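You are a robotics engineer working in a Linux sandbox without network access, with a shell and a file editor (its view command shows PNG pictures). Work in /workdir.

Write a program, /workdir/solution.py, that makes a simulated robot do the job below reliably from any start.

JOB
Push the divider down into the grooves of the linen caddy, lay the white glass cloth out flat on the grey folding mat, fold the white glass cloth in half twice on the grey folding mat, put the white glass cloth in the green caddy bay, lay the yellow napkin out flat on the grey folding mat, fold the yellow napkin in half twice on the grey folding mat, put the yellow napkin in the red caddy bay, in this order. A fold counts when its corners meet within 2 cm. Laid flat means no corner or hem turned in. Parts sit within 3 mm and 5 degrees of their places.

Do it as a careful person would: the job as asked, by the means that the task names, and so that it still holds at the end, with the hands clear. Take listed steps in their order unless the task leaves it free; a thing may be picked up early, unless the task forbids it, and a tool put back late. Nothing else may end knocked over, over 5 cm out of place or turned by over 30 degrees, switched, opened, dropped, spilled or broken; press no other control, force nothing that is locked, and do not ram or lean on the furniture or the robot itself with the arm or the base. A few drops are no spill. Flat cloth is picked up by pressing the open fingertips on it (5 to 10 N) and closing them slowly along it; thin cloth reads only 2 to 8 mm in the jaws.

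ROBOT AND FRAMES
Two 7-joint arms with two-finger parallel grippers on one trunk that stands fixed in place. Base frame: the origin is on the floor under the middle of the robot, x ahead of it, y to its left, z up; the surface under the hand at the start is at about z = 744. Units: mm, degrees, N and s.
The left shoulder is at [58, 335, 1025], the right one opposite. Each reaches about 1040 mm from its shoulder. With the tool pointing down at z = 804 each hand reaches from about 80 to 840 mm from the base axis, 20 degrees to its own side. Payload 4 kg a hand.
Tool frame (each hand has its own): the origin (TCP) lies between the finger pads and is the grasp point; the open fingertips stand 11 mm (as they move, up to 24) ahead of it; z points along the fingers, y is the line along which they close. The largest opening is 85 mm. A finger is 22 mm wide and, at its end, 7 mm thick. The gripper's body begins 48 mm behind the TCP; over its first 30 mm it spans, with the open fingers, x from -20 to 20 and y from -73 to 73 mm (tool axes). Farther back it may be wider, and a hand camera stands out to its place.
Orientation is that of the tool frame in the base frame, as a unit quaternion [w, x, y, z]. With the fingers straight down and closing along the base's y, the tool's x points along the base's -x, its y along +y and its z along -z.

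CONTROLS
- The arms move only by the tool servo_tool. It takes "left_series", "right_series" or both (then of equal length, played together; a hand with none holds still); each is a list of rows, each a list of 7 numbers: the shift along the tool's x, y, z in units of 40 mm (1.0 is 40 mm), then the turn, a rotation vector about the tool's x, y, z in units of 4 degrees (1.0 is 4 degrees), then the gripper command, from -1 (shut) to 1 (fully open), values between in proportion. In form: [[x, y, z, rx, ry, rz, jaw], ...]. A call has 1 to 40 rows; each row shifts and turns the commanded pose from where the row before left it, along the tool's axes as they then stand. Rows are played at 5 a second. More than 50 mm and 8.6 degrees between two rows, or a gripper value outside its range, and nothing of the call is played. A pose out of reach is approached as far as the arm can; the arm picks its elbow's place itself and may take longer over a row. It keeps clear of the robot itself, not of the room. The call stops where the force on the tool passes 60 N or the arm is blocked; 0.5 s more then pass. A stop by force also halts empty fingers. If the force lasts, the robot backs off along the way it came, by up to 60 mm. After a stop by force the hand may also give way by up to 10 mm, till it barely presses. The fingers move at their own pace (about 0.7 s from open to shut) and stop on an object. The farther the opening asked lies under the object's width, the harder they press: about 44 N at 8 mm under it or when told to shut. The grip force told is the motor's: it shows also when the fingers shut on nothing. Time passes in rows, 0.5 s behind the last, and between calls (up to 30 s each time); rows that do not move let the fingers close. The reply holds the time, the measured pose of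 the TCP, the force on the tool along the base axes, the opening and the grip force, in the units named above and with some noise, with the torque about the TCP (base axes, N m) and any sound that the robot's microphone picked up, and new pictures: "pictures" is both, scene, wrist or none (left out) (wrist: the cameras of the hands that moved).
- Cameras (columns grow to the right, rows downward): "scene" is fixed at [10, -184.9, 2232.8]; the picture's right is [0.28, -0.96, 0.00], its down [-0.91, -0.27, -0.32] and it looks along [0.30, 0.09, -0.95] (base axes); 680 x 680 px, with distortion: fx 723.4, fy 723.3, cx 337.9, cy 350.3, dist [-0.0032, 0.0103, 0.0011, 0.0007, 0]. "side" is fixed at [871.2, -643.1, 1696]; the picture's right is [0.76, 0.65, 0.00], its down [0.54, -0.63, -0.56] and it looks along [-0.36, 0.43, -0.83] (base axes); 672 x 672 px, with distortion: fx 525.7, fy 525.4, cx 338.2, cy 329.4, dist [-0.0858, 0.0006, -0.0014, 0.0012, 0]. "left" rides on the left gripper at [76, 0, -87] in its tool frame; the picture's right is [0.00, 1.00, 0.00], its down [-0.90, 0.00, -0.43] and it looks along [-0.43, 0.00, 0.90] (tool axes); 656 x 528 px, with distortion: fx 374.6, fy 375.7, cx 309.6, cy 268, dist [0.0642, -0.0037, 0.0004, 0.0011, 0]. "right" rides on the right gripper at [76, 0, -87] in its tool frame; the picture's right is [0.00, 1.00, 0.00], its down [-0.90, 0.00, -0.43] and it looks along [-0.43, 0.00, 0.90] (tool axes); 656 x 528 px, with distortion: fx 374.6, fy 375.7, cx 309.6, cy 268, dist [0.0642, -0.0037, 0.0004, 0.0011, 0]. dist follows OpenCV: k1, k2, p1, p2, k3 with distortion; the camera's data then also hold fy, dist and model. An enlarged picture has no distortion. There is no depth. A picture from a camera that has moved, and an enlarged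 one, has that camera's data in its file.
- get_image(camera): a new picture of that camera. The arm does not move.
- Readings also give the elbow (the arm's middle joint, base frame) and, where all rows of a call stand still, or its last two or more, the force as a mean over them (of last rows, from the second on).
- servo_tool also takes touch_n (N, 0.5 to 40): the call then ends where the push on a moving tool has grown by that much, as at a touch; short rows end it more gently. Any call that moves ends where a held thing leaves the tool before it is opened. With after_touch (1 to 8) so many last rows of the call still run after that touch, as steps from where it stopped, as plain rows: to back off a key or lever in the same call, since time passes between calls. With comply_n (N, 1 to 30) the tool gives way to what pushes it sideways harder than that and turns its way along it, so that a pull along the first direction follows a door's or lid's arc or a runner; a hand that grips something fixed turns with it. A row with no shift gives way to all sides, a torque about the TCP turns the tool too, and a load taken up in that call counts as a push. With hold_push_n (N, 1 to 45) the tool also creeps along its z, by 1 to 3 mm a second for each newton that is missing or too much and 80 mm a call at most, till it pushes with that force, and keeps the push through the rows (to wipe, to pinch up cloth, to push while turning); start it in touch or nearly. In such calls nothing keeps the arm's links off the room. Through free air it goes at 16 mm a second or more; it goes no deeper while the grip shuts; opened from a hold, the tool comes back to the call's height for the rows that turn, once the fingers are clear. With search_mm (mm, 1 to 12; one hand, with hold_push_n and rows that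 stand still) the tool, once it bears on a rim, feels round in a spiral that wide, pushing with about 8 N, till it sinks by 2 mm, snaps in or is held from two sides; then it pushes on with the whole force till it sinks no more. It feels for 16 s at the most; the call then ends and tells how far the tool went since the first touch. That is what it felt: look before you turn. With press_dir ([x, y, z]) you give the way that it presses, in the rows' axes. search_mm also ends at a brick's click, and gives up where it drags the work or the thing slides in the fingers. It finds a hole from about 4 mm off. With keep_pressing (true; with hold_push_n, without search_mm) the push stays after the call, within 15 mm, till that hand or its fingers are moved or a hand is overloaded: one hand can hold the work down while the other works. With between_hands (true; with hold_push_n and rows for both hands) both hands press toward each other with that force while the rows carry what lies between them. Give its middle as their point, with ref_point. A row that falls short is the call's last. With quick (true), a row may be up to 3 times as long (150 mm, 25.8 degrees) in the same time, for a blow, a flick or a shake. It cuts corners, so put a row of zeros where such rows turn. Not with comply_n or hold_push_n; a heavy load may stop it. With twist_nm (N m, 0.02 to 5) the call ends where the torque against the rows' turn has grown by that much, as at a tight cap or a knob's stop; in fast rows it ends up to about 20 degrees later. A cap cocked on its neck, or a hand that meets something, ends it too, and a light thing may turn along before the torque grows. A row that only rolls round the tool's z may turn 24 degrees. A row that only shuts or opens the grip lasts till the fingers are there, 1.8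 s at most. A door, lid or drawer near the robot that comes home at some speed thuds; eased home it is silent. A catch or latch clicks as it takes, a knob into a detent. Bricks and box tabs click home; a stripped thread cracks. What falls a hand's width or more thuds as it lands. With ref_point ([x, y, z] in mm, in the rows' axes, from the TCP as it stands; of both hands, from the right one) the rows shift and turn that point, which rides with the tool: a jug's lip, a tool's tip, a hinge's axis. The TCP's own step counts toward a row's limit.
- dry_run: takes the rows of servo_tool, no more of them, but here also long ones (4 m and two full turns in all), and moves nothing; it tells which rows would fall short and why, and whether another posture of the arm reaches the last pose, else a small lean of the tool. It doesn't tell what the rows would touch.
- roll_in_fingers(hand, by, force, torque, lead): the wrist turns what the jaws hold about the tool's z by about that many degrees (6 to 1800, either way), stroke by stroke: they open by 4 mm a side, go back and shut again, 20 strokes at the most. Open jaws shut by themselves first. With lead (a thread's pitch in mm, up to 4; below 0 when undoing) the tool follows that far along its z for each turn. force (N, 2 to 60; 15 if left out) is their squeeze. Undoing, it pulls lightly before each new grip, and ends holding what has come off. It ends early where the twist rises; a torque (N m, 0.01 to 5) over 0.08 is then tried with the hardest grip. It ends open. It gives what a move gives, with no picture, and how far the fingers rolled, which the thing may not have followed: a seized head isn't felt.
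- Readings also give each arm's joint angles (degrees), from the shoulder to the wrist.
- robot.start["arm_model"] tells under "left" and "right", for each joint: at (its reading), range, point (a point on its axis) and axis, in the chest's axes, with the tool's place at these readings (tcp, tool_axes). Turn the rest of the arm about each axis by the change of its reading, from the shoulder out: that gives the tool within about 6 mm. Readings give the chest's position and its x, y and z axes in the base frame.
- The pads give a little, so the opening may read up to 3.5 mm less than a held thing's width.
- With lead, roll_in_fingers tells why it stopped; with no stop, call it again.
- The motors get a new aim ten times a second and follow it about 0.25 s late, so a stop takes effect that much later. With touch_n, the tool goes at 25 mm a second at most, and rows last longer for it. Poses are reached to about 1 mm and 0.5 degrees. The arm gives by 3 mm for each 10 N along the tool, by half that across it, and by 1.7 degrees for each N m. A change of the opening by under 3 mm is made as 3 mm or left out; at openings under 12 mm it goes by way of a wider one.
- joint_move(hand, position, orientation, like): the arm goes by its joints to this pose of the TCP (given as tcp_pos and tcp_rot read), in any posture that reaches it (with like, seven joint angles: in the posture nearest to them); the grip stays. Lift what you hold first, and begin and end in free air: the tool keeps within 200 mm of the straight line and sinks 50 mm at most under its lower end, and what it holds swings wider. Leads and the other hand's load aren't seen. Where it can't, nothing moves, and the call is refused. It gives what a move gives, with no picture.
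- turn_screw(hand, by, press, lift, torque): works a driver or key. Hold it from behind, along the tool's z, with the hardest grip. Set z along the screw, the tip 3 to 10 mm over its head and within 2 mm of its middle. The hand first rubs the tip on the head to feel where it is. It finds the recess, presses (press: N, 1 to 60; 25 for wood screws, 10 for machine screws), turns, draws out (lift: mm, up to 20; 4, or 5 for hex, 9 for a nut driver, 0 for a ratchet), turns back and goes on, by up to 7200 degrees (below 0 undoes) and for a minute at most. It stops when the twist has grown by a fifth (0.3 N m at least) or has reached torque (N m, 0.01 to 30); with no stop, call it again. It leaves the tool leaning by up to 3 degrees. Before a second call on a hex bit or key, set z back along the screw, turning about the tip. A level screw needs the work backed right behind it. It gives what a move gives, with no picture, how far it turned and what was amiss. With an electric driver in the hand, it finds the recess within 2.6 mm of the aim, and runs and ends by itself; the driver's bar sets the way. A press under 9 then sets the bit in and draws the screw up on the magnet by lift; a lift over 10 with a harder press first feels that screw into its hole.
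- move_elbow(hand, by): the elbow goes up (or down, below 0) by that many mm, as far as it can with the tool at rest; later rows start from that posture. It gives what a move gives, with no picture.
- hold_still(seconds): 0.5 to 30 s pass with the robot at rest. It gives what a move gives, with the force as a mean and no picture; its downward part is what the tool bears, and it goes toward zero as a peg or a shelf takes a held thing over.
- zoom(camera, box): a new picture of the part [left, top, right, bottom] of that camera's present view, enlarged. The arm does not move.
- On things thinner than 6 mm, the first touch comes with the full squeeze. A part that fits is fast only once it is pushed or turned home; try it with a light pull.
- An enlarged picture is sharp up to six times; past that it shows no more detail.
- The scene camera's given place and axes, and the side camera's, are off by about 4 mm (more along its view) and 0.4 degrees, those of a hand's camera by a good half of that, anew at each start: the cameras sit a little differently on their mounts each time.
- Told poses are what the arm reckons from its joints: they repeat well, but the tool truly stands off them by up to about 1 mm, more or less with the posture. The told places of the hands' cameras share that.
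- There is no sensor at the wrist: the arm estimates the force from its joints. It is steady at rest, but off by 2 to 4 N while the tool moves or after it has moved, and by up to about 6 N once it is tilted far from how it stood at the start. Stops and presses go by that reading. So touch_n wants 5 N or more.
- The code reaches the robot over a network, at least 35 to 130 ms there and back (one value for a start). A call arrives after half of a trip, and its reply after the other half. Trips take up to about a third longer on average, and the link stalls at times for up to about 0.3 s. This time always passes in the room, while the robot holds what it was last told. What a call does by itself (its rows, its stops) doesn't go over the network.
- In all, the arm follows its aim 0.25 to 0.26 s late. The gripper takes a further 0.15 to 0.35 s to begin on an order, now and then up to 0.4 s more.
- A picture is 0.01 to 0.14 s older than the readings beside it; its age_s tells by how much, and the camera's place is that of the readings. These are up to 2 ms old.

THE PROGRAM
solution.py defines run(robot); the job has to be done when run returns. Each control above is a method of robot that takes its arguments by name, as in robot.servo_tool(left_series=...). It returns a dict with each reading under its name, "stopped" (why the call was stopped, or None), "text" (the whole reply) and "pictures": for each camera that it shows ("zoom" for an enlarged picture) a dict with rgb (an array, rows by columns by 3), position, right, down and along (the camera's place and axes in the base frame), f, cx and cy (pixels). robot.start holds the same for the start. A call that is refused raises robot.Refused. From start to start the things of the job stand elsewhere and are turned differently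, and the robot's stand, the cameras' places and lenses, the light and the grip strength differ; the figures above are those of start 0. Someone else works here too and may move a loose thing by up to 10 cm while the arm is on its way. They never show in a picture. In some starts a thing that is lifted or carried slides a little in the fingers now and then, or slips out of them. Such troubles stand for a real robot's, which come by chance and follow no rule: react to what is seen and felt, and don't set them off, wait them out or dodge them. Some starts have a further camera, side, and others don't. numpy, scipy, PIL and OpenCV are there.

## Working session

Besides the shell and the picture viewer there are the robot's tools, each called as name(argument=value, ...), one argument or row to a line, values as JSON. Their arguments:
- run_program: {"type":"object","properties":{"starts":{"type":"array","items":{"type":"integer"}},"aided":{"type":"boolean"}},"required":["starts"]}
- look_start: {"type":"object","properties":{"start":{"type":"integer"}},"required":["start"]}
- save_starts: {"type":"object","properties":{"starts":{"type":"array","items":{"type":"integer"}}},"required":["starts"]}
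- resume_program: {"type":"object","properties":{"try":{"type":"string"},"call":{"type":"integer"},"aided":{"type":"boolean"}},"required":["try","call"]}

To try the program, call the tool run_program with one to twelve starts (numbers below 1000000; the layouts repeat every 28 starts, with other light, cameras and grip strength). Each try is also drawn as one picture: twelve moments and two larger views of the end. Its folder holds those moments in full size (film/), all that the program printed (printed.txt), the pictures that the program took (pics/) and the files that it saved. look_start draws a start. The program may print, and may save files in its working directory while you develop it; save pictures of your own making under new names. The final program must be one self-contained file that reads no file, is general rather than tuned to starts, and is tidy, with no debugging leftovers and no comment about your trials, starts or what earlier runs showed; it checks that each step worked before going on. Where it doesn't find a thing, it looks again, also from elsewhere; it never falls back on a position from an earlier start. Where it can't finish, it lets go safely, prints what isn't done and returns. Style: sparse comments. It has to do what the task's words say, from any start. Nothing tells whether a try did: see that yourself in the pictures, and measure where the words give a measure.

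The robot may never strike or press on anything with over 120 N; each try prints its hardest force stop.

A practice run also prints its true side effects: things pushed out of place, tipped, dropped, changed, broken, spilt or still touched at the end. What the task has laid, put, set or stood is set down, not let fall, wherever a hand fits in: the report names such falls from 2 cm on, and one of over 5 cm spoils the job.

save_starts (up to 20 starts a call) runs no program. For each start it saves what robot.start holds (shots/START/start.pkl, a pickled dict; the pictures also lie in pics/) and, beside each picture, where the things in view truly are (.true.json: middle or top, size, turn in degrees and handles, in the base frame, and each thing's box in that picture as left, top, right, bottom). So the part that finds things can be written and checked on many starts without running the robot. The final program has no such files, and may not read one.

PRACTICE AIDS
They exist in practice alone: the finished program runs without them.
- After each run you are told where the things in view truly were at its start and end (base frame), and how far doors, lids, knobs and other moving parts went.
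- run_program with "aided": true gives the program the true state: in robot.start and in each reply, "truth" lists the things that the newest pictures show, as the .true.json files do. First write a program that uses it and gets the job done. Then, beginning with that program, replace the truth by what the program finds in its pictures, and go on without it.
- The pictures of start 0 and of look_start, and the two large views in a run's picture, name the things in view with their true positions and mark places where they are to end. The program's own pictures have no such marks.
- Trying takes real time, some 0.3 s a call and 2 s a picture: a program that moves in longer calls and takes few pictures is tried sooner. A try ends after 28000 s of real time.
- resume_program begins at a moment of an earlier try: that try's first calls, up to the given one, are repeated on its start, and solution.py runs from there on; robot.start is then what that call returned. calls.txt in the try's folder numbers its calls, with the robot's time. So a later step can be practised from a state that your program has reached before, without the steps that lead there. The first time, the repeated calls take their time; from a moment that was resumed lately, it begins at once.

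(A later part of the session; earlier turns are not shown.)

```bash
cd /workdir && cat src/divider.py
```

```text
def standing(way):
    return np.c_[way, left_of(way), UP]


class Hold:
    """A hand's pose on the divider, in the board's axes (along, across, up) from the middle of its foot."""

    def __init__(self, arms, h, place, frame):
        self.arms, self.h, self.place, self.frame = arms, h, np.array(place, float), frame

    def pose(self, foot, axes, opening=SHUT):
        return foot + axes @ self.place, axes @ self.frame, opening

    def goal(self, *pose):
        return {self.h: self.pose(*pose)}

    def foot(self):
        return self.arms.place(self.h) - self.arms.frame(self.h) @ self.frame.T @ self.place

    def firm(self):
        return 4 < self.arms.width(self.h) < 11

    def close(self, **options):
        stages = [self.arms.pose(self.h, opening=w) for w in (40, 32, 24, 18, 13, SHUT, SHUT)]
        self.arms.follow({self.h: stages}, **options)
        return self.firm()

    def let_go(self):
        self.arms.grip([self.h], 50)
        self.arms.shift([self.h], UP * 70)


class Divider:
    """Takes the divider from where it stands or has fallen and seats it in the caddy's grooves."""

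    def __init__(self, room):
        self.room, self.arms, self.eyes = room, room.arms, room.eyes
        self.near = room.mat + X * 235
        self.untouched = True

    def fit(self):
        for _ in range(7):
            foot, axes = self.find()
            self.near, self.untouched = foot, False
            if abs(axes[2, 1]) > 0.5:
                self.set_up(foot, axes)
            elif hold := self.pick(foot, axes):
                if axes[2, 2] < 0.999:
                    self.stand_on_mat(hold)
                elif self.insert(hold) and self.press_home():
                    return
        raise Trouble("the divider won't go into its grooves")

    def find(self):
        views = []
        for i, offset in enumerate(((-140, -70), (20, -70), (-110, 30), (-60, -130), (-180, -30))):
            views.append(self.eyes.look("right", self.near + at(offset, 0), 420, 270))
            if i == 0 and not self.untouched:
                continue
            score, foot, axes = locate_divider(views[-3:], self.room.caddy, self.near, 130 + 10 * i, i == 0, i)
            log('locate', i, round(score, 2), I(foot + axes[:, 2] * 35), I(axes[:, 0] * 100), I(axes[:, 2] * 100), thing(self.arms, 'divider'))
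            if score < 0.59 - 0.03 * i:
                continue
            way = outward(axes[:, 0])
            axes = np.c_[way, np.cross(axes[:, 2], way), axes[:, 2]]
            if axes[2, 2] < 0.999:
                return foot, axes
            view = self.eyes.look("right", foot + left_of(way) * 130 - way * 75, 350, heading(way) + 180)
            score, foot, axes = locate_divider([view], self.room.caddy, foot, 15, True)
            log('  close', round(score, 2), np.round(foot + axes[:, 2] * 35, 1))
            if score > 0.57:
                return foot, standing(outward(axes[:, 0]))
        raise Trouble("the divider can't be found")

    def plan(self, foot, axes):
        """The least slanted hold in reach; tipping the board a little toward the robot gains reach."""
        options = itertools.product(range(0, 21), range(0, 51, 5), (0, 15, 30))
        for tip, lean, offset in sorted(options, key=lambda o: o[0] / 3 + (o[1] / 40) ** 2 + o[2] / 40):
            hold = Hold(self.arms, "right", (-offset, 0, 57), leaned(upright(180), -X, lean))
            tipped = turned(-axes[:, 0], tip) @ axes
            if self.arms.spare_reach("right", *hold.pose(foot, tipped)[:2]) > 3:
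                return hold, tipped
        raise Trouble("the divider is out of reach")

    def pick(self, foot, axes):
        arms = self.arms
        hold, tipped = self.plan(foot, axes)
        up = tipped[:, 2]
        arms.travel(hold.goal(foot + up * 45, tipped, 50), 890)
        blocked = arms.move(hold.goal(foot, tipped, 50), touch_n=14)["stopped"]
        if blocked or not hold.close():
            hold.let_go()
            return None
        arms.move(hold.goal(foot + up * 30, tipped), step=10)
        arms.move(hold.goal(at(foot - X * 30, 812), standing(unit(flat(axes[:, 0])))), step=20)
        return hold if hold.firm() else None

    def stand_on_mat(self, hold):
        self.near, axes = self.room.mat - Y * 20, standing(toward(70))
        if self.carry(hold, self.near + UP * 45, axes):
            self.arms.move(hold.goal(self.near - UP * 8, axes), step=5, touch_n=6)
        hold.let_go()

    def carry(self, hold, foot, axes):
        """Whether the board arrives; if not, it lies a little way back along the path."""
        start = hold.foot()
        self.arms.travel(hold.goal(foot, axes), 880, step=30)
        if not hold.firm():
            way_back = flat(start - hold.foot())
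            self.near = hold.foot() + unit(way_back) * min(80, norm(way_back))
        return hold.firm()

    def set_up(self, foot, axes):
        """The right hand lifts the lying board by its edges, the left takes it over and stands it on the mat."""
        arms, up = self.arms, axes[:, 2]
        face = axes[:, 1] * np.sign(axes[2, 1])
        axes = np.c_[np.cross(face, up), face, up]
        edges = Hold(arms, "right", (0, 12, 35), -np.c_[X, UP, Y])
        arms.travel(edges.goal(foot + face * 30, axes, OPEN), 890)
        if arms.move(edges.goal(foot - face * 12, axes, OPEN), step=5, touch_n=6)["stopped"]:
            arms.shift(["right"], face * 5)
        arms.grip(["right"], SHUT)
        log('flat', grips(arms), I(edges.foot() - foot))
        if not 64 < arms.width("right") < 74:
            arms.grip(["right"], OPEN)
            arms.shift(["right"], UP * 70)
            clear = unit(flat(self.room.mat - foot)) * 70
            arms.drag("right", foot + up * 35 + face * 7, clear, 6, 8)
            self.near = foot + clear
            return
        edges.place = (arms.place("right") - foot) @ axes
        foot, axes = np.array([480, self.room.mat[1] / 2, 850]), turned(X, -45) @ standing(-X)
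        faces = Hold(arms, "left", (-75, 0, 42), upright(0))
        arms.travel(edges.goal(foot, axes), 880)
        self.near = edges.foot()
        arms.travel(faces.goal(foot + axes[:, 2] * 70, axes, 45), 950)
        arms.move(faces.goal(foot, axes, 45), step=15)
        faces.close(comply_n=6)
        log('taken', grips(arms), I(arms.force('left')))
        if arms.width("left") > 4:
            arms.grip(["right"], OPEN)
            arms.shift(["right"], axes[:, 1] * 90)
            self.room.park("right")
            self.stand_on_mat(Hold(arms, "left", (75, 0, 42), upright(180)))
            self.room.park("left")
        else:
            faces.let_go()
            self.room.park("left")
            lying = turned(X, -90) @ standing(-X)
            arms.travel(edges.goal(self.room.mat + UP * 30, lying))
            arms.move(edges.goal(self.room.mat - UP * 10, lying), step=5, touch_n=6)
            arms.move({"right": (arms.place("right") + UP * 2, None, OPEN)})
            self.near = edges.foot()

    def insert(self, hold):
        """One end goes into its groove and against the wall, then the other end follows."""
        arms, caddy = self.arms, self.room.caddy
        if not self.carry(hold, at(caddy.middle, 830), standing(caddy.line)):
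            hold.let_go()
            return False
        caddy = self.room.find_caddy(35, SHUT)

        def goal(along, depth, tilt):
            axes = turned(left_of(caddy.line), tilt) @ standing(caddy.line)
            corner = at(caddy.middle, CADDY_RIM - depth) + caddy.line * (DIVIDER_HALF + along)
            return hold.goal(corner - axes[:, 0] * DIVIDER_HALF, axes)

        steps = (((-2.5, -32, 3), {}), ((-2.5, 8, 3), {"touch_n": 10}), ((3.0, 8, 3), {"step": 3}),
                 ((2.0, 8, 0), {"turn": 1, "touch_n": 12}), ((2.0, 33, 0), {"touch_n": 12}))
        for (along, depth, tilt), options in steps:
            self.near = hold.foot()
            if not hold.firm():
                hold.let_go()
                return False
            if along == 3.0:
                depth = min(depth, CADDY_RIM - hold.foot()[2] + 5)
            r = arms.move(goal(along, depth, tilt), **options)
            log('step', r['stopped'] and 'touch', np.round(hold.foot() - caddy.middle, 1), I(arms.force('right')))
        down = [float(c) for c in arms.frame("right").T @ -UP]
        arms.follow({"right": [arms.pose("right")] * 8}, hold_push_n=18, press_dir=down)
        log('pushed', np.round(hold.foot() - caddy.middle, 1))
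        if hold.firm() and hold.foot()[2] > CADDY_RIM - 7:
            arms.shift(["right"], UP * 45)
            self.stand_on_mat(hold)
            return False
        hold.let_go()
        return True

    def press_home(self):
        arms, caddy = self.arms, self.room.caddy
        seated = DIVIDER_FOOT + DIVIDER_HEIGHT
        arms.travel({"right": (at(caddy.middle, seated + TIP + 30), closing_along(caddy.line), SHUT)})
        if arms.shift(["right"], -UP * 38, step=6, touch_n=6)["stopped"]:
            arms.press(["right"], 28, 8)
        top = arms.tip("right")[2]
        log('top', top)
        arms.shift(["right"], UP * 60)
        return abs(top - seated) < 2.5
```

```bash
cd /workdir && cat dev/tab.py; python3 dev/tab.py white 056 058 059; python3 dev/tab.py yellow 059; cat dev/tab2.py; python3 dev/tab2.py 059
```

```text
import sys,glob,re
col=sys.argv[1]
for run in sys.argv[2:]:
    for d in sorted(glob.glob(f'/workdir/runs/{run}_start*'),key=lambda d:int(d.split('start')[-1])):
        try: L=[re.sub(r'^\[\d+\] ','',l.rstrip()) for l in open(d+'/log.txt')]
        except: continue
        var=''
        for i,l in enumerate(L):
            if 'VARIANT' in l: var=re.sub(r"[{}':,]|VARIANT|white|yellow",'',l)
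            if l.startswith(col+' spots'):
                g=re.search(r'gapL (\[.*?\]) gapR (\[.*?\]) len (\d+) (\d+).*?(\[\[[^\]]*\], \[[^\]]*\]\])\s*$',l)
                pin=res=hang=''
                for m in L[i+1:]:
                    if 'pinch' in m and not hang: pin=re.sub(r'\s*pinch|[(),\[\]]','',m)
                    if 'hang s' in m: hang=re.sub(r',','',m.split(' z ')[0]).strip()
                    if m.startswith(col+' see') or m.startswith(col+' spots'):
                        res=re.sub(r',','',m.split(' at ')[0][len(col)+5:]) if 'SPREAD' in m else 'GROSS'; break
                print(run,d.split('start')[-1].rjust(3),*(x.replace(',','') for x in (g.groups() if g else ())),'|',pin,'|',res.replace('SPREAD','>'),'|',var.strip()[:50])
056  11 [9 1] [1 14] 349 361 [[122 3] [-7 2]] |  8.9 27.1 1.9 26.2 | a [9 -14 4 1] b [-2 -6 13 -4] > 25 | slide 16 e_in 3
056  67 [9 -1] [0 9] 352 362 [[122 2] [-10 1]] |  0.0 25.4 1.9 32.4 |  | slide 14 left 45 e_in 1
056  95 [9 1] [2 13] 349 361 [[121 3] [-9 1]] |  1.9 35.9 1.9 35.5 | a [10 -10 -1 1] b [4 2 -6 0] > 20 | slide 16 e_in 3
056  95 [8 -3] [1 9] 343 356 [[118 2] [-12 1]] |  7.2 20.4 1.9 35.9 | a [1 -1 3 -3] b [3 -4 8 -7] > 15 | slide 16 e_in 3
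056 123 [11 2] [0 7] 356 362 [[120 3] [-11 1]] |  2.0 26.4 2.0 26.4 | a [6 -7 -2 2] b [9 -2 -4 -3] > 17 | gap 0 late 6
056 123 [13 2] [-1 7] 352 357 [[116 2] [-15 1]] |  3.2 26.0 2.0 26.7 | a [2 -3 -1 3] b [15 -1 -9 -4] > 24 | gap 0 late 6
056 151 [10 1] [2 10] 353 361 [[121 2] [-11 1]] |  3.2 21.6 2.4 21.7 | a [4 -5 -1 2] b [15 -4 -10 -1] > 25 | slide 14 left 45 e_in 1
056 179 [10 -2] [-1 9] 350 361 [[123 5] [-7 3]] |  2.8 39.5 2.0 39.8 | a [4 -5 -1 2] b [14 -3 -10 -2] > 25 | slide 16 e_in 3
056 207 [14 1] [1 7] 355 361 [[122 3] [-10 1]] |  1.9 26.9 1.9 26.9 | a [6 -8 0 2] b [7 1 -1 -7] > 16 | gap 0 late 6
056 207 [18 1] [0 11] 346 356 [[118 4] [-15 -1]] |  1.9 27.1 1.9 26.6 | a [7 -7 -3 3] b [7 -1 1 -7] > 16 | gap 0 late 6
056 235 [12 1] [2 12] 350 361 [[120 2] [-11 2]] |  4.6 13.0 1.9 35.5 | a [6 -6 -1 1] b [12 -3 -7 -2] > 20 | slide 14 left 45 e_in 1
056 263 [1 3] [0 17] 348 362 [[121 7] [-13 5]] |  2.3 43.6 2.0 43.5 | a [13 -35 10 12] b [-5 -19 10 14] > 58 | slide 16 e_in 3
056 291 [16 1] [0 7] 354 361 [[120 1] [-13 0]] |  2.1 24.5 2.3 24.6 | a [8 -8 -1 1] b [6 2 -2 -6] > 17 | gap 0 late 6
056 291 [22 5] [0 6] 352 353 [[111 0] [-22 0]] |  2.7 25.0 2.1 24.7 | a [-1 0 0 1] b [4 1 0 -5] > 10 | gap 0 late 6
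056 319 [8 -1] [2 8] 352 360 [[121 2] [-8 1]] |  2.2 28.0 2.2 28.4 | a [4 -8 1 2] b [10 0 -4 -6] > 16 | slide 14 left 45 e_in 1
058   0 [12 -3] [2 3] 354 360 [[120 3] [-11 2]] |  4.8 10.1 1.5 44.0 | GROSS | slide 0 pre 0 nf 12 soff 0
058   2 [7 1] [3 10] 352 361 [[118 2] [-13 2]] |  2.1 43.7 2.1 44.0 | a [-1 -4 2 3] b [9 1 0 -10] > 19 | slide 4 pre 0 nf 22 soff 0
058   5 [7 0] [6 7] 353 360 [[116 0] [-15 -2]] |  1.9 41.8 1.9 41.8 | a [-2 -1 1 2] b [6 3 1 -9] > 16 | slide 0 pre 7 nf 12 soff 0
058   7 [6 3] [3 9] 355 361 [[119 2] [-13 1]] |  2.0 24.2 2.0 24.1 | a [7 -13 2 4] b [-3 -10 0 12] > 28 | slide 4 pre 7 nf 22 soff 0
058   8 [8 3] [0 7] 356 360 [[118 1] [-13 1]] |  3.2 21.0 2.4 20.8 | a [4 -5 -1 2] b [-5 2 2 1] > 12 | slide 0 pre 0 nf 22 soff 0
058   9 [-1 5] [3 14] 352 361 [[118 3] [-14 3]] |  2.0 22.3 2.5 22.1 | a [5 -12 1 6] b [3 5 -5 -3] > 20 | slide 4 pre 0 nf 12 soff 0
058  10 [8 -1] [3 7] 352 360 [[119 0] [-12 1]] |  2.0 26.6 2.0 27.0 | a [4 -10 1 5] b [0 3 1 -4] > 17 | slide 0 pre 7 nf 22 soff 0
058  11 [10 -3] [0 7] 351 361 [[119 0] [-12 0]] |  1.9 26.0 1.9 26.7 | a [3 -7 2 3] b [5 3 2 -9] > 15 | slide 4 pre 7 nf 12 soff 0
058  13 [8 1] [4 7] 354 360 [[117 1] [-13 -1]] |  2.1 43.2 2.1 42.9 | a [1 -3 1 2] b [6 3 2 -11] > 17 | slide 0 pre 0 nf 12 soff 0
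058  15 [3 0] [4 9] 351 360 [[116 1] [-15 -1]] |  1.9 38.7 1.9 38.7 | a [1 -4 0 4] b [7 0 0 -6] > 13 | slide 4 pre 0 nf 22 soff 0
058  22 [14 -1] [5 4] 355 360 [[121 2] [-11 0]] |  2.0 24.4 2.0 24.9 | GROSS | slide 0 pre 7 nf 12 soff 0
058  24 [11 -1] [3 7] 351 360 [[118 1] [-12 0]] |  2.1 44.0 2.1 43.7 | a [2 -4 1 2] b [5 2 1 -9] > 14 | slide 4 pre 7 nf 22 soff 0
059   0 [-3 9] [6 14] 350 355 [[116 5] [-16 5]] |  5.7 32.6 2.1 44.2 | a [15 -32 4 12] b [-17 -14 8 22] > 57 | slide 5 noff 0
059   2 [5 2] [9 7] 349 354 [[117 2] [-14 -1]] |  2.1 44.2 2.3 15.6 | a [5 -5 -2 3] b [9 1 -2 -8] > 17 | slide 5 noff 0
059   5 [5 1] [3 9] 353 361 [[118 2] [-14 -1]] |  1.9 41.5 1.9 41.4 | a [0 -5 0 5] b [10 -1 -1 -7] > 18 | slide 5 noff 15
059   7 [4 0] [3 10] 351 361 [[118 0] [-13 -2]] |  8.6 14.2 2.0 24.7 | a [-3 -9 6 7] b [0 -3 2 1] > 17 | slide 5 noff 15
059   8 [8 5] [1 11] 356 361 [[118 2] [-12 1]] |  3.5 21.5 2.4 21.3 | a [19 -33 7 8] b [-10 3 4 4] > 54 | slide 5 noff 0
059   8 [1 7] [5 11] 354 358 [[117 2] [-15 1]] |  8.1 12.1 2.4 20.2 | a [18 -36 8 10] b [-15 -1 10 5] > 56 | slide 5 noff 0
059   9 [9 1] [6 4] 352 355 [[112 2] [-19 0]] |  4.5 13.9 2.5 21.9 | a [6 -13 4 3] b [-6 8 3 -6] > 24 | slide 5 noff 0
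059   9 [1 12] [-1 11] 355 354 [[116 2] [-18 1]] |  8.1 19.7 2.0 21.8 | a [1 -5 4 1] b [-11 0 12 -1] > 25 | slide 5 noff 0
059  10 [4 -4] [2 9] 348 361 [[120 0] [-12 0]] |  7.6 23.3 2.0 27.0 | a [-1 -10 4 7] b [10 -10 -2 2] > 22 | slide 5 noff 15
059  11 [11 -4] [2 5] 350 359 [[121 0] [-10 0]] |  1.9 26.3 1.9 26.8 | a [4 -6 -1 3] b [-2 -4 -5 10] > 16 | slide 5 noff 15
059  11 [5 8] [4 13] 353 358 [[116 0] [-15 -2]] |  2.7 26.9 1.9 27.6 | a [18 -56 20 18] b [2 -8 10 -5] > 78 | slide 5 noff 15
059  11 [11 5] [4 11] 349 356 [[117 1] [-14 1]] |  1.9 26.8 1.9 26.5 | a [8 -6 -2 0] b [3 6 5 -14] > 21 | slide 5 noff 15
059  13 [12 2] [4 6] 356 360 [[119 2] [-11 1]] |  2.1 42.4 2.1 42.6 | a [5 -7 -1 2] b [5 1 -2 -4] > 13 | slide 5 noff 0
059  15 [5 -1] [2 8] 351 359 [[118 1] [-14 -1]] |  3.2 39.0 1.9 39.4 | a [0 -4 -1 5] b [11 -2 -6 -2] > 17 | slide 5 noff 0
059  15 [22 -3] [3 0] 351 353 [[119 0] [-12 -2]] |  1.9 38.9 1.9 38.6 | a [6 -5 -2 1] b [3 3 -1 -5] > 12 | slide 5 noff 0
059  22 [9 3] [6 10] 352 359 [[117 3] [-16 2]] |  4.4 2.4 2.4 24.6 | a [1 -4 0 4] b [11 -2 -7 -3] > 18 | slide 5 noff 15
059  24 [4 -2] [3 8] 351 362 [[119 2] [-12 0]] |  2.1 43.9 2.1 43.4 | a [1 -5 1 3] b [3 3 2 -9] > 15 | slide 5 noff 15
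059   0 [11 -5] [-2 7] 290 301 [[132 3] [-7 1]] |  2.1 43.7 1.5 44.3 | a [5 -3 -2 0] b [-4 6 4 -6] > 12 | soff -2 slide 9 noff 0
059   0 [21 -5] [0 2] 292 299 [[132 6] [-5 1]] |  2.1 16.1 2.1 43.9 | a [7 -24 7 11] b [6 17 -11 -12] > 45 | soff 1 slide 7 noff 0
059   2 [8 0] [1 4] 293 297 [[131 6] [-6 0]] |  2.1 17.9 1.6 44.2 | a [7 -2 -5 0] b [2 -2 -4 4] > 13 | soff 1 slide 9 noff 15
059   5 [8 -10] [-37 -3] 296 302 [[119 4] [-19 -1]] |  2.4 41.8 1.6 41.7 | a [2 -2 -1 1] b [-3 2 0 1] > 7 | soff -5 slide 9 noff 0
059   7 [5 2] [0 9] 294 301 [[126 0] [-9 -3]] |  1.6 24.9 1.6 24.8 | a [3 1 -2 -2] b [-11 -16 5 21] > 37 | soff -2 slide 7 noff 15
059   7 [3 0] [0 9] 287 297 [[127 4] [-11 -2]] |  3.1 24.8 1.6 25.0 | a [1 -2 -1 2] b [12 -16 -7 10] > 28 | soff 1 slide 9 noff 15
059   8 [9 -8] [0 1] 292 301 [[133 4] [-5 -2]] |  1.6 20.4 1.6 21.2 | GROSS | soff 1 slide 7 noff 0
059   8 [17 -5] [0 0] 288 294 [[130 -3] [-6 -4]] |  8.4 19.6 1.6 20.7 | a [7 -7 -2 2] b [2 -2 5 -5] > 14 | soff -5 slide 9 noff 0
059   9 [7 -6] [0 6] 289 301 [[130 -1] [-9 0]] |  8.4 19.7 1.7 21.4 | a [4 -7 2 1] b [-4 3 6 -4] > 13 | soff -5 slide 7 noff 15
059  13 [10 -5] [0 6] 291 302 [[128 0] [-10 0]] |  2.1 42.5 1.5 42.4 | a [3 -1 0 -2] b [-11 11 8 -8] > 22 | soff -5 slide 9 noff 0
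059  13 [13 -3] [-1 4] 291 298 [[127 3] [-10 1]] |  4.4 4.2 1.5 43.0 | a [-6 2 2 2] b [5 4 5 -13] > 19 | soff -2 slide 7 noff 0
059  15 [10 -4] [2 4] 293 301 [[129 1] [-8 -2]] |  1.6 39.1 1.6 38.6 | a [7 -6 -5 3] b [3 -7 -9 13] > 23 | soff -2 slide 7 noff 15
059  15 [12 2] [-1 6] 292 296 [[126 3] [-12 -2]] |  2.4 38.6 1.6 39.1 | a [4 -3 -5 4] b [8 -1 -5 -3] > 17 | soff 1 slide 9 noff 15
059  22 [9 -8] [-13 -1] 295 302 [[129 7] [-8 -1]] |  2.8 24.1 2.0 25.0 | a [3 -2 -3 2] b [8 -5 -5 3] > 15 | soff 1 slide 7 noff 0
059  24 [9 -5] [0 3] 294 302 [[130 1] [-7 1]] |  1.7 44.1 1.7 43.6 | a [7 -7 -2 2] b [6 -5 -11 10] > 21 | soff -5 slide 7 noff 15
059  24 [12 -4] [0 6] 289 300 [[130 3] [-7 -1]] |  1.7 43.8 1.7 43.5 | a [4 -3 -1 0] b [8 -6 -8 5] > 17 | soff -2 slide 9 noff 15
059  24 [17 -4] [-5 0] 293 297 [[129 6] [-8 1]] |  2.3 44.2 1.7 43.9 | a [4 -1 -4 1] b [10 -4 -6 0] > 19 | soff 1 slide 7 noff 15
import sys,glob,re
col=sys.argv[1]
for run in sys.argv[2:]:
    for d in sorted(glob.glob(f'/workdir/runs/{run}_start*'),key=lambda d:int(d.split('start')[-1])):
        try: L=[re.sub(r'^\[\d+\] ','',l.rstrip()) for l in open(d+'/log.txt')]
        except: continue
        prev=None;out=[];g=False;w=''
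        for i,l in enumerate(L):
            if l.startswith(col+' ') and 'SPREAD' in l:
                s=re.sub(',','',l.split(' at ')[0][len(col)+1:]).replace('SPREAD','>')
                if s.startswith('gripped'): g=True; out=[prev]; w=re.sub(r'\s*pinch|[(),\[\]]','',L[i-1]).split()[-2:]
                elif s.startswith('see'):
                    prev=s[4:]
                    if g: print(run,d.split('start')[-1].rjust(3),out[0],' => ',prev,w); g=False
```

```bash
cd /workdir && python3 dev/tab2.py white 056 058 059; echo; python3 dev/tab2.py yellow 056 058 059; cat runs/059_start0/log.txt | head -60 | cut -c1-220
```

```text
058   2 a [-1 -4 2 3] b [9 1 0 -10] > 19  =>  a [-9 -2 4 7] b [10 -1 0 -9] > 24 ['0.0', '35.9']
058   5 a [-2 -1 1 2] b [6 3 1 -9] > 16  =>  a [1 -4 0 4] b [6 2 0 -8] > 15 ['5.9', '12.4']
058   7 a [8 -15 2 5] b [0 -8 -1 10] > 26  =>  a [-6 -9 8 8] b [4 -9 -3 8] > 24 ['2.0', '25.1']
058   8 a [4 -5 -1 2] b [-5 2 2 1] > 12  =>  a [-30 6 11 13] b [13 -2 -3 -7] > 50 ['1.9', '21.3']
058   9 a [5 -12 1 6] b [3 5 -5 -3] > 20  =>  a [0 -6 1 5] b [11 -1 -6 -4] > 17 ['5.9', '11.4']
058  10 a [4 -10 1 5] b [0 3 1 -4] > 17  =>  a [1 -7 0 6] b [7 -1 -1 -5] > 13 ['5.9', '13.9']
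058  11 a [3 -7 2 3] b [5 3 2 -9] > 15  =>  a [2 -6 0 3] b [7 0 -1 -6] > 14 ['4.3', '27.2']
058  13 a [1 -3 1 2] b [6 3 2 -11] > 17  =>  a [2 -5 -1 3] b [7 2 1 -10] > 16 ['4.0', '42.8']
058  15 a [1 -4 0 4] b [7 0 0 -6] > 13  =>  a [-2 -3 0 6] b [12 -3 -3 -6] > 19 ['4.0', '38.6']
058  24 a [2 -4 1 2] b [5 2 1 -9] > 14  =>  a [-21 3 7 12] b [25 -7 -5 -12] > 50 ['6.7', '32.1']
059   0 a [15 -32 4 12] b [-17 -14 8 22] > 57  =>  a [9 -20 3 7] b [-17 -9 7 20] > 40 ['3.3', '43.7']
059   2 a [5 -5 -2 3] b [9 1 -2 -8] > 17  =>  a [0 -3 -1 4] b [10 0 -3 -7] > 18 ['2.1', '43.9']
059   8 a [18 -36 8 10] b [-15 -1 10 5] > 56  =>  a [16 -22 2 4] b [5 -9 4 1] > 40 ['4.9', '20.9']
059   9 a [1 -5 4 1] b [-11 0 12 -1] > 25  =>  a [3 -8 2 3] b [-9 1 10 -2] > 22 ['4.8', '1.9']
059  11 a [18 -56 20 18] b [2 -8 10 -5] > 78  =>  a [18 -56 19 18] b [4 -15 12 -2] > 80 ['1.9', '26.7']
059  11 a [18 -56 19 18] b [4 -15 12 -2] > 80  =>  a [17 -57 20 20] b [5 -14 11 -3] > 81 ['1.9', '27.1']
059  11 a [8 -6 -2 0] b [3 6 5 -14] > 21  =>  a [-10 1 2 7] b [10 1 1 -13] > 29 ['4.9', '3.3']
059  13 a [5 -7 -1 2] b [5 1 -2 -4] > 13  =>  a [5 -6 -2 3] b [9 -2 -4 -2] > 15 ['4.4', '42.9']
059  15 a [6 -5 -2 1] b [3 3 -1 -5] > 12  =>  a [3 -3 -3 3] b [7 0 -2 -5] > 12 ['4.5', '38.9']
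059  24 a [1 -5 1 3] b [3 3 2 -9] > 15  =>  a [1 -3 0 3] b [6 1 1 -8] > 14 ['4.0', '43.8']

058   7 a [23 -15 -12 4] b [-5 0 9 -4] > 39  =>  a [12 -7 -6 1] b [3 -2 3 -4] > 19 ['4.7', '3.9']
058  15 a [18 -17 -12 10] b [-3 -3 9 -4] > 34  =>  a [10 -7 -7 3] b [10 -14 3 1] > 29 ['4.8', '8.3']
059   0 a [7 -24 7 11] b [6 17 -11 -12] > 45  =>  a [5 -21 6 10] b [7 18 -11 -13] > 44 ['2.4', '15.6']
059   0 a [5 -21 6 10] b [7 18 -11 -13] > 44  =>  a [-2 -20 9 13] b [10 15 -13 -13] > 43 ['2.1', '44.4']
059   2 a [7 -2 -5 0] b [2 -2 -4 4] > 13  =>  a [4 -2 -3 1] b [4 -2 -5 3] > 12 ['2.3', '43.9']
059   2 a [4 -2 -3 1] b [4 -2 -5 3] > 12  =>  a [2 -3 -1 2] b [7 -2 -7 2] > 14 ['5.3', '43.7']
059   7 a [1 -2 -1 2] b [12 -16 -7 10] > 28  =>  a [-6 2 2 3] b [17 -15 -9 7] > 32 ['5.1', '3.8']
059   8 a [7 -7 -2 2] b [2 -2 5 -5] > 14  =>  a [2 -3 -3 4] b [8 -5 0 -3] > 13 ['2.7', '21.4']
059   9 a [4 -7 2 1] b [-4 3 6 -4] > 13  =>  a [-5 -4 4 5] b [5 -2 3 -6] > 16 ['2.5', '21.5']
059   9 a [-5 -4 4 5] b [5 -2 3 -6] > 16  =>  a [-8 -5 6 7] b [9 0 0 -8] > 22 ['4.8', '3.4']
059  15 a [4 -3 -5 4] b [8 -1 -5 -3] > 17  =>  a [-3 0 -1 5] b [12 -1 -6 -4] > 20 ['2.9', '38.9']
059  24 a [4 -1 -4 1] b [10 -4 -6 0] > 19  =>  a [-1 0 -2 3] b [15 -5 -9 -1] > 24 ['4.0', '15.2']
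[59] white see [[-201, 530, -3], [-218, 170, -6], [60, 147, 1], [78, 508, -3]] 746.0 1.0 err ([[3, -4], [56, -10], [3, -5], [0, -4]], np.False_) t 44
[62] white see [[-201, 530, -3], [-218, 170, -6], [60, 147, 1], [78, 508, -3]] 746.0 1.0 err ([[3, -5], [13, -5], [3, -4], [0, -3]], np.True_) t 46
[62] drag right by [22, 66, 0] at [38, 55, 0] spot [-190, 194, -1]
[98] white see [[-201, 531, -3], [-197, 234, -3], [32, 152, 1], [78, 508, -3]] 769.0 0.9 err ([[1, -6], [2, -2], [5, -4], [0, -4]], np.True_) t 58
[137]   shut [(2.4, 13.8), (3.9, 6.8)]
[150]   pinch [(2.1, 44.0), (2.4, 43.5)]
[186]   hang [(2.1, 43.8), (2.4, 43.6)] [[-16, 144, 276], [-15, -132, 279], [38, -174, 70], [40, 177, 76]]
[242] white see [[-147, 174, 1], [-146, -157, 1], [124, -190, 2], [126, 171, 1]] 759.0 0.99 err ([[2, 0], [-8, -4], [5, -3], [3, -2]], np.True_) t 100
[242] flat? [335, 285, 362, 275] 0.98 [106, 81, 91, 102]
[277]   shut [(2.4, 43.8), (2.7, 13.9)]
[288]   pinch [(2.4, 43.6), (2.4, 43.4)]
[309]   hang [(2.4, 43.5), (2.4, 44.0)] [[-25, 190, 72], [-24, -151, 71], [8, -144, 270], [9, 141, 269]]
[355] white see [[-127, 179, 1], [-123, -170, 3], [140, -184, 1], [146, 163, 1]] 759.0 0.99 err ([[2, 1], [-3, -1], [4, -2], [3, -1]], np.True_) t 140
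[355] flat? [351, 270, 348, 275] 0.965 [103, 112, 102, 103]
[387]   shut [(3.3, 4.6), (3.3, 7.5)]
[400]   pinch [(2.4, 43.8), (2.4, 43.2)]
[419]   hang [(2.4, 43.8), (2.4, 43.9)] [[-17, 133, 279], [-5, -143, 278], [27, -174, 70], [22, 169, 87]]
[465] white see [[-153, 155, 1], [-137, -183, 1], [112, -198, 1], [115, 157, 1]] 767.0 0.96 err ([[0, 1], [0, -2], [5, -1], [2, 0]], np.True_) t 178
[465] flat? [342, 254, 357, 271] 0.942 [109, 106, 97, 97]
[498]   shut [(2.7, 8.7), (3.3, 5.7)]
[509]   pinch [(2.4, 43.6), (2.4, 44.0)]
[528]   hang [(2.4, 43.8), (2.4, 44.0)] [[-1, 169, 69], [-16, -155, 77], [10, -143, 274], [10, 142, 268]]
[579] white see [[-124, 180, 1], [-124, -171, 1], [134, -172, 1], [148, 162, 1]] 766.0 0.98 err ([[1, 1], [0, -2], [3, -3], [3, -1]], np.True_) t 220
[579] flat? [354, 261, 336, 275] 0.956 [103, 108, 108, 99]
[607]   shut [(2.7, 10.7), (2.7, 14.4)]
[619]   pinch [(2.4, 43.5), (2.4, 43.7)]
[642]   hang [(2.4, 43.1), (2.4, 43.8)] [[-17, 132, 280], [-6, -140, 272], [24, -170, 72], [31, 174, 89]]
[695] white see [[-152, 165, 1], [-144, -181, 2], [119, -189, 1], [114, 162, 1]] 758.0 0.98 err ([[0, -1], [0, -2], [4, -2], [3, 0]], np.True_) t 260
[695] flat? [347, 267, 353, 269] 0.96 [108, 105, 105, 97]
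[733]   shut [(3.3, 5.5), (2.7, 14.5)]
[743]   pinch [(2.4, 43.4), (2.4, 43.7)]
[765]   hang [(2.4, 43.9), (2.4, 43.9)]
[807] white see gapL [-4, 10] gapR [4, 17] len 348 355 [[-38, -177, 1], [-117, 169, 1]] 761.0 0.53 t 299 
[807] strip? [5, 4, 1] 1.01
[807] VARIANT white {'slide': 5, 'noff': 0}
[849] white see gapL [-3, 9] gapR [6, 14] len 350 355 [[-36, -180, 1], [-117, 166, 1]] 762.0 0.53 t 317 
[849] white spots gapL [-3, 9] gapR [6, 14] len 350 355 [[-36, -180, 1], [-117, 166, 1]] 762.0 0.53 t 317 [[116, 5], [-16, 5]]
[915]   shut [(5.7, 32.4), (2.4, 7.5)]
[930]   pinch [(5.7, 32.6), (2.1, 44.2)]
[961]   hang s [-18, 3, -1, -16] b [12, 19, 40, 51] z [34, 50, 33, 35] [(2.4, 19.5), (2.1, 43.3)]
[990] white draped a [15, -32, 5, 12] b [-16, -14, 8, 22] SPREAD 57 at [-75, 88, 3] 786.0 0.25 t 353
[1018] white see a [15, -32, 4, 12] b [-17, -14, 8, 22] SPREAD 57 at [-75, 87, 3] 783.0 0.27 t 370
[1018] judge -0.2 11.0 1.006
[1024] caddy 330 [556, -440, 747] ([556, -444, 747], 88) [555.0, -443.0, 761.0]
[1075]   shut [(85.2, 0.1), (4.8, 13.0)]
[1116]   pinch [(85.2, 0.0), (3.3, 43.7)]
[1116] white gripped a [16, -30, 4, 10] b [-16, -16, 9, 23] SPREAD 56 at [-75, 88, 2] 777.0 0.26 t 401
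[1137] white gate a [17, -25, 4, 4] b [-12, -23, 10, 24] SPREAD 56 at [59, -132, 2] 828.0 0.22 t 406
[1159] white down a [9, -20, 3, 7] b [-17, -9, 7, 20] SPREAD 40 at [80, -318, 6] 784.0 0.25 t 410
[1159]   down [(85.2, 0.1), (3.3, 44.2)]
[1171] white see a [9, -20, 3, 7] b [-17, -9, 7, 20] SPREAD 40 at [80, -318, 6] 781.0 0.27 t 414
[1177] yellow see [[-13, 475, -3], [16, 175, 1], [319, 198, -3], [289, 499, -2]] 745.0 1.0 err ([[2, -3], [5, -3], [-65, -6], [-35, -9]], np.False_) t 418
[1180] yellow see [[-13, 475, -3], [16, 175, 1], [319, 198, -3], [289, 499, -2]] 745.0 1.0 err ([[2, -3], [4, -2], [1, 0], [3, -2]], np.True_) t 420
[1180] drag right by [-62, 54, 0] at [14, 105, 0] spot [32, 204, -1]
[1206] yellow see [[-43, 532, -3], [-67, 238, -3], [234, 204, -3], [259, 503, -2]] 748.0 1.0 err ([[1, -3], [4, 0], [1, 0], [1, -1]], np.True_) t 432
[1231]   shut [(2.1, 43.8), (2.1, 43.4)]
[1231]   pinch [(2.1, 43.8), (2.1, 43.4)]
[1261]   hang [(2.1, 43.9), (2.1, 43.9)] [[-13, 110, 289], [-14, -106, 288], [16, -152, 62], [41, 145, 69]]
[1311] yellow see [[-160, 130, 1], [-158, -156, 1], [140, -164, 1], [137, 138, 2]] 754.0 1.0 err ([[4, -3], [5, 0], [2, 0], [3, -2]], np.True_) t 467
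[1311] flat? [283, 296, 300, 296] 0.951 [90, 97, 94, 92]
```

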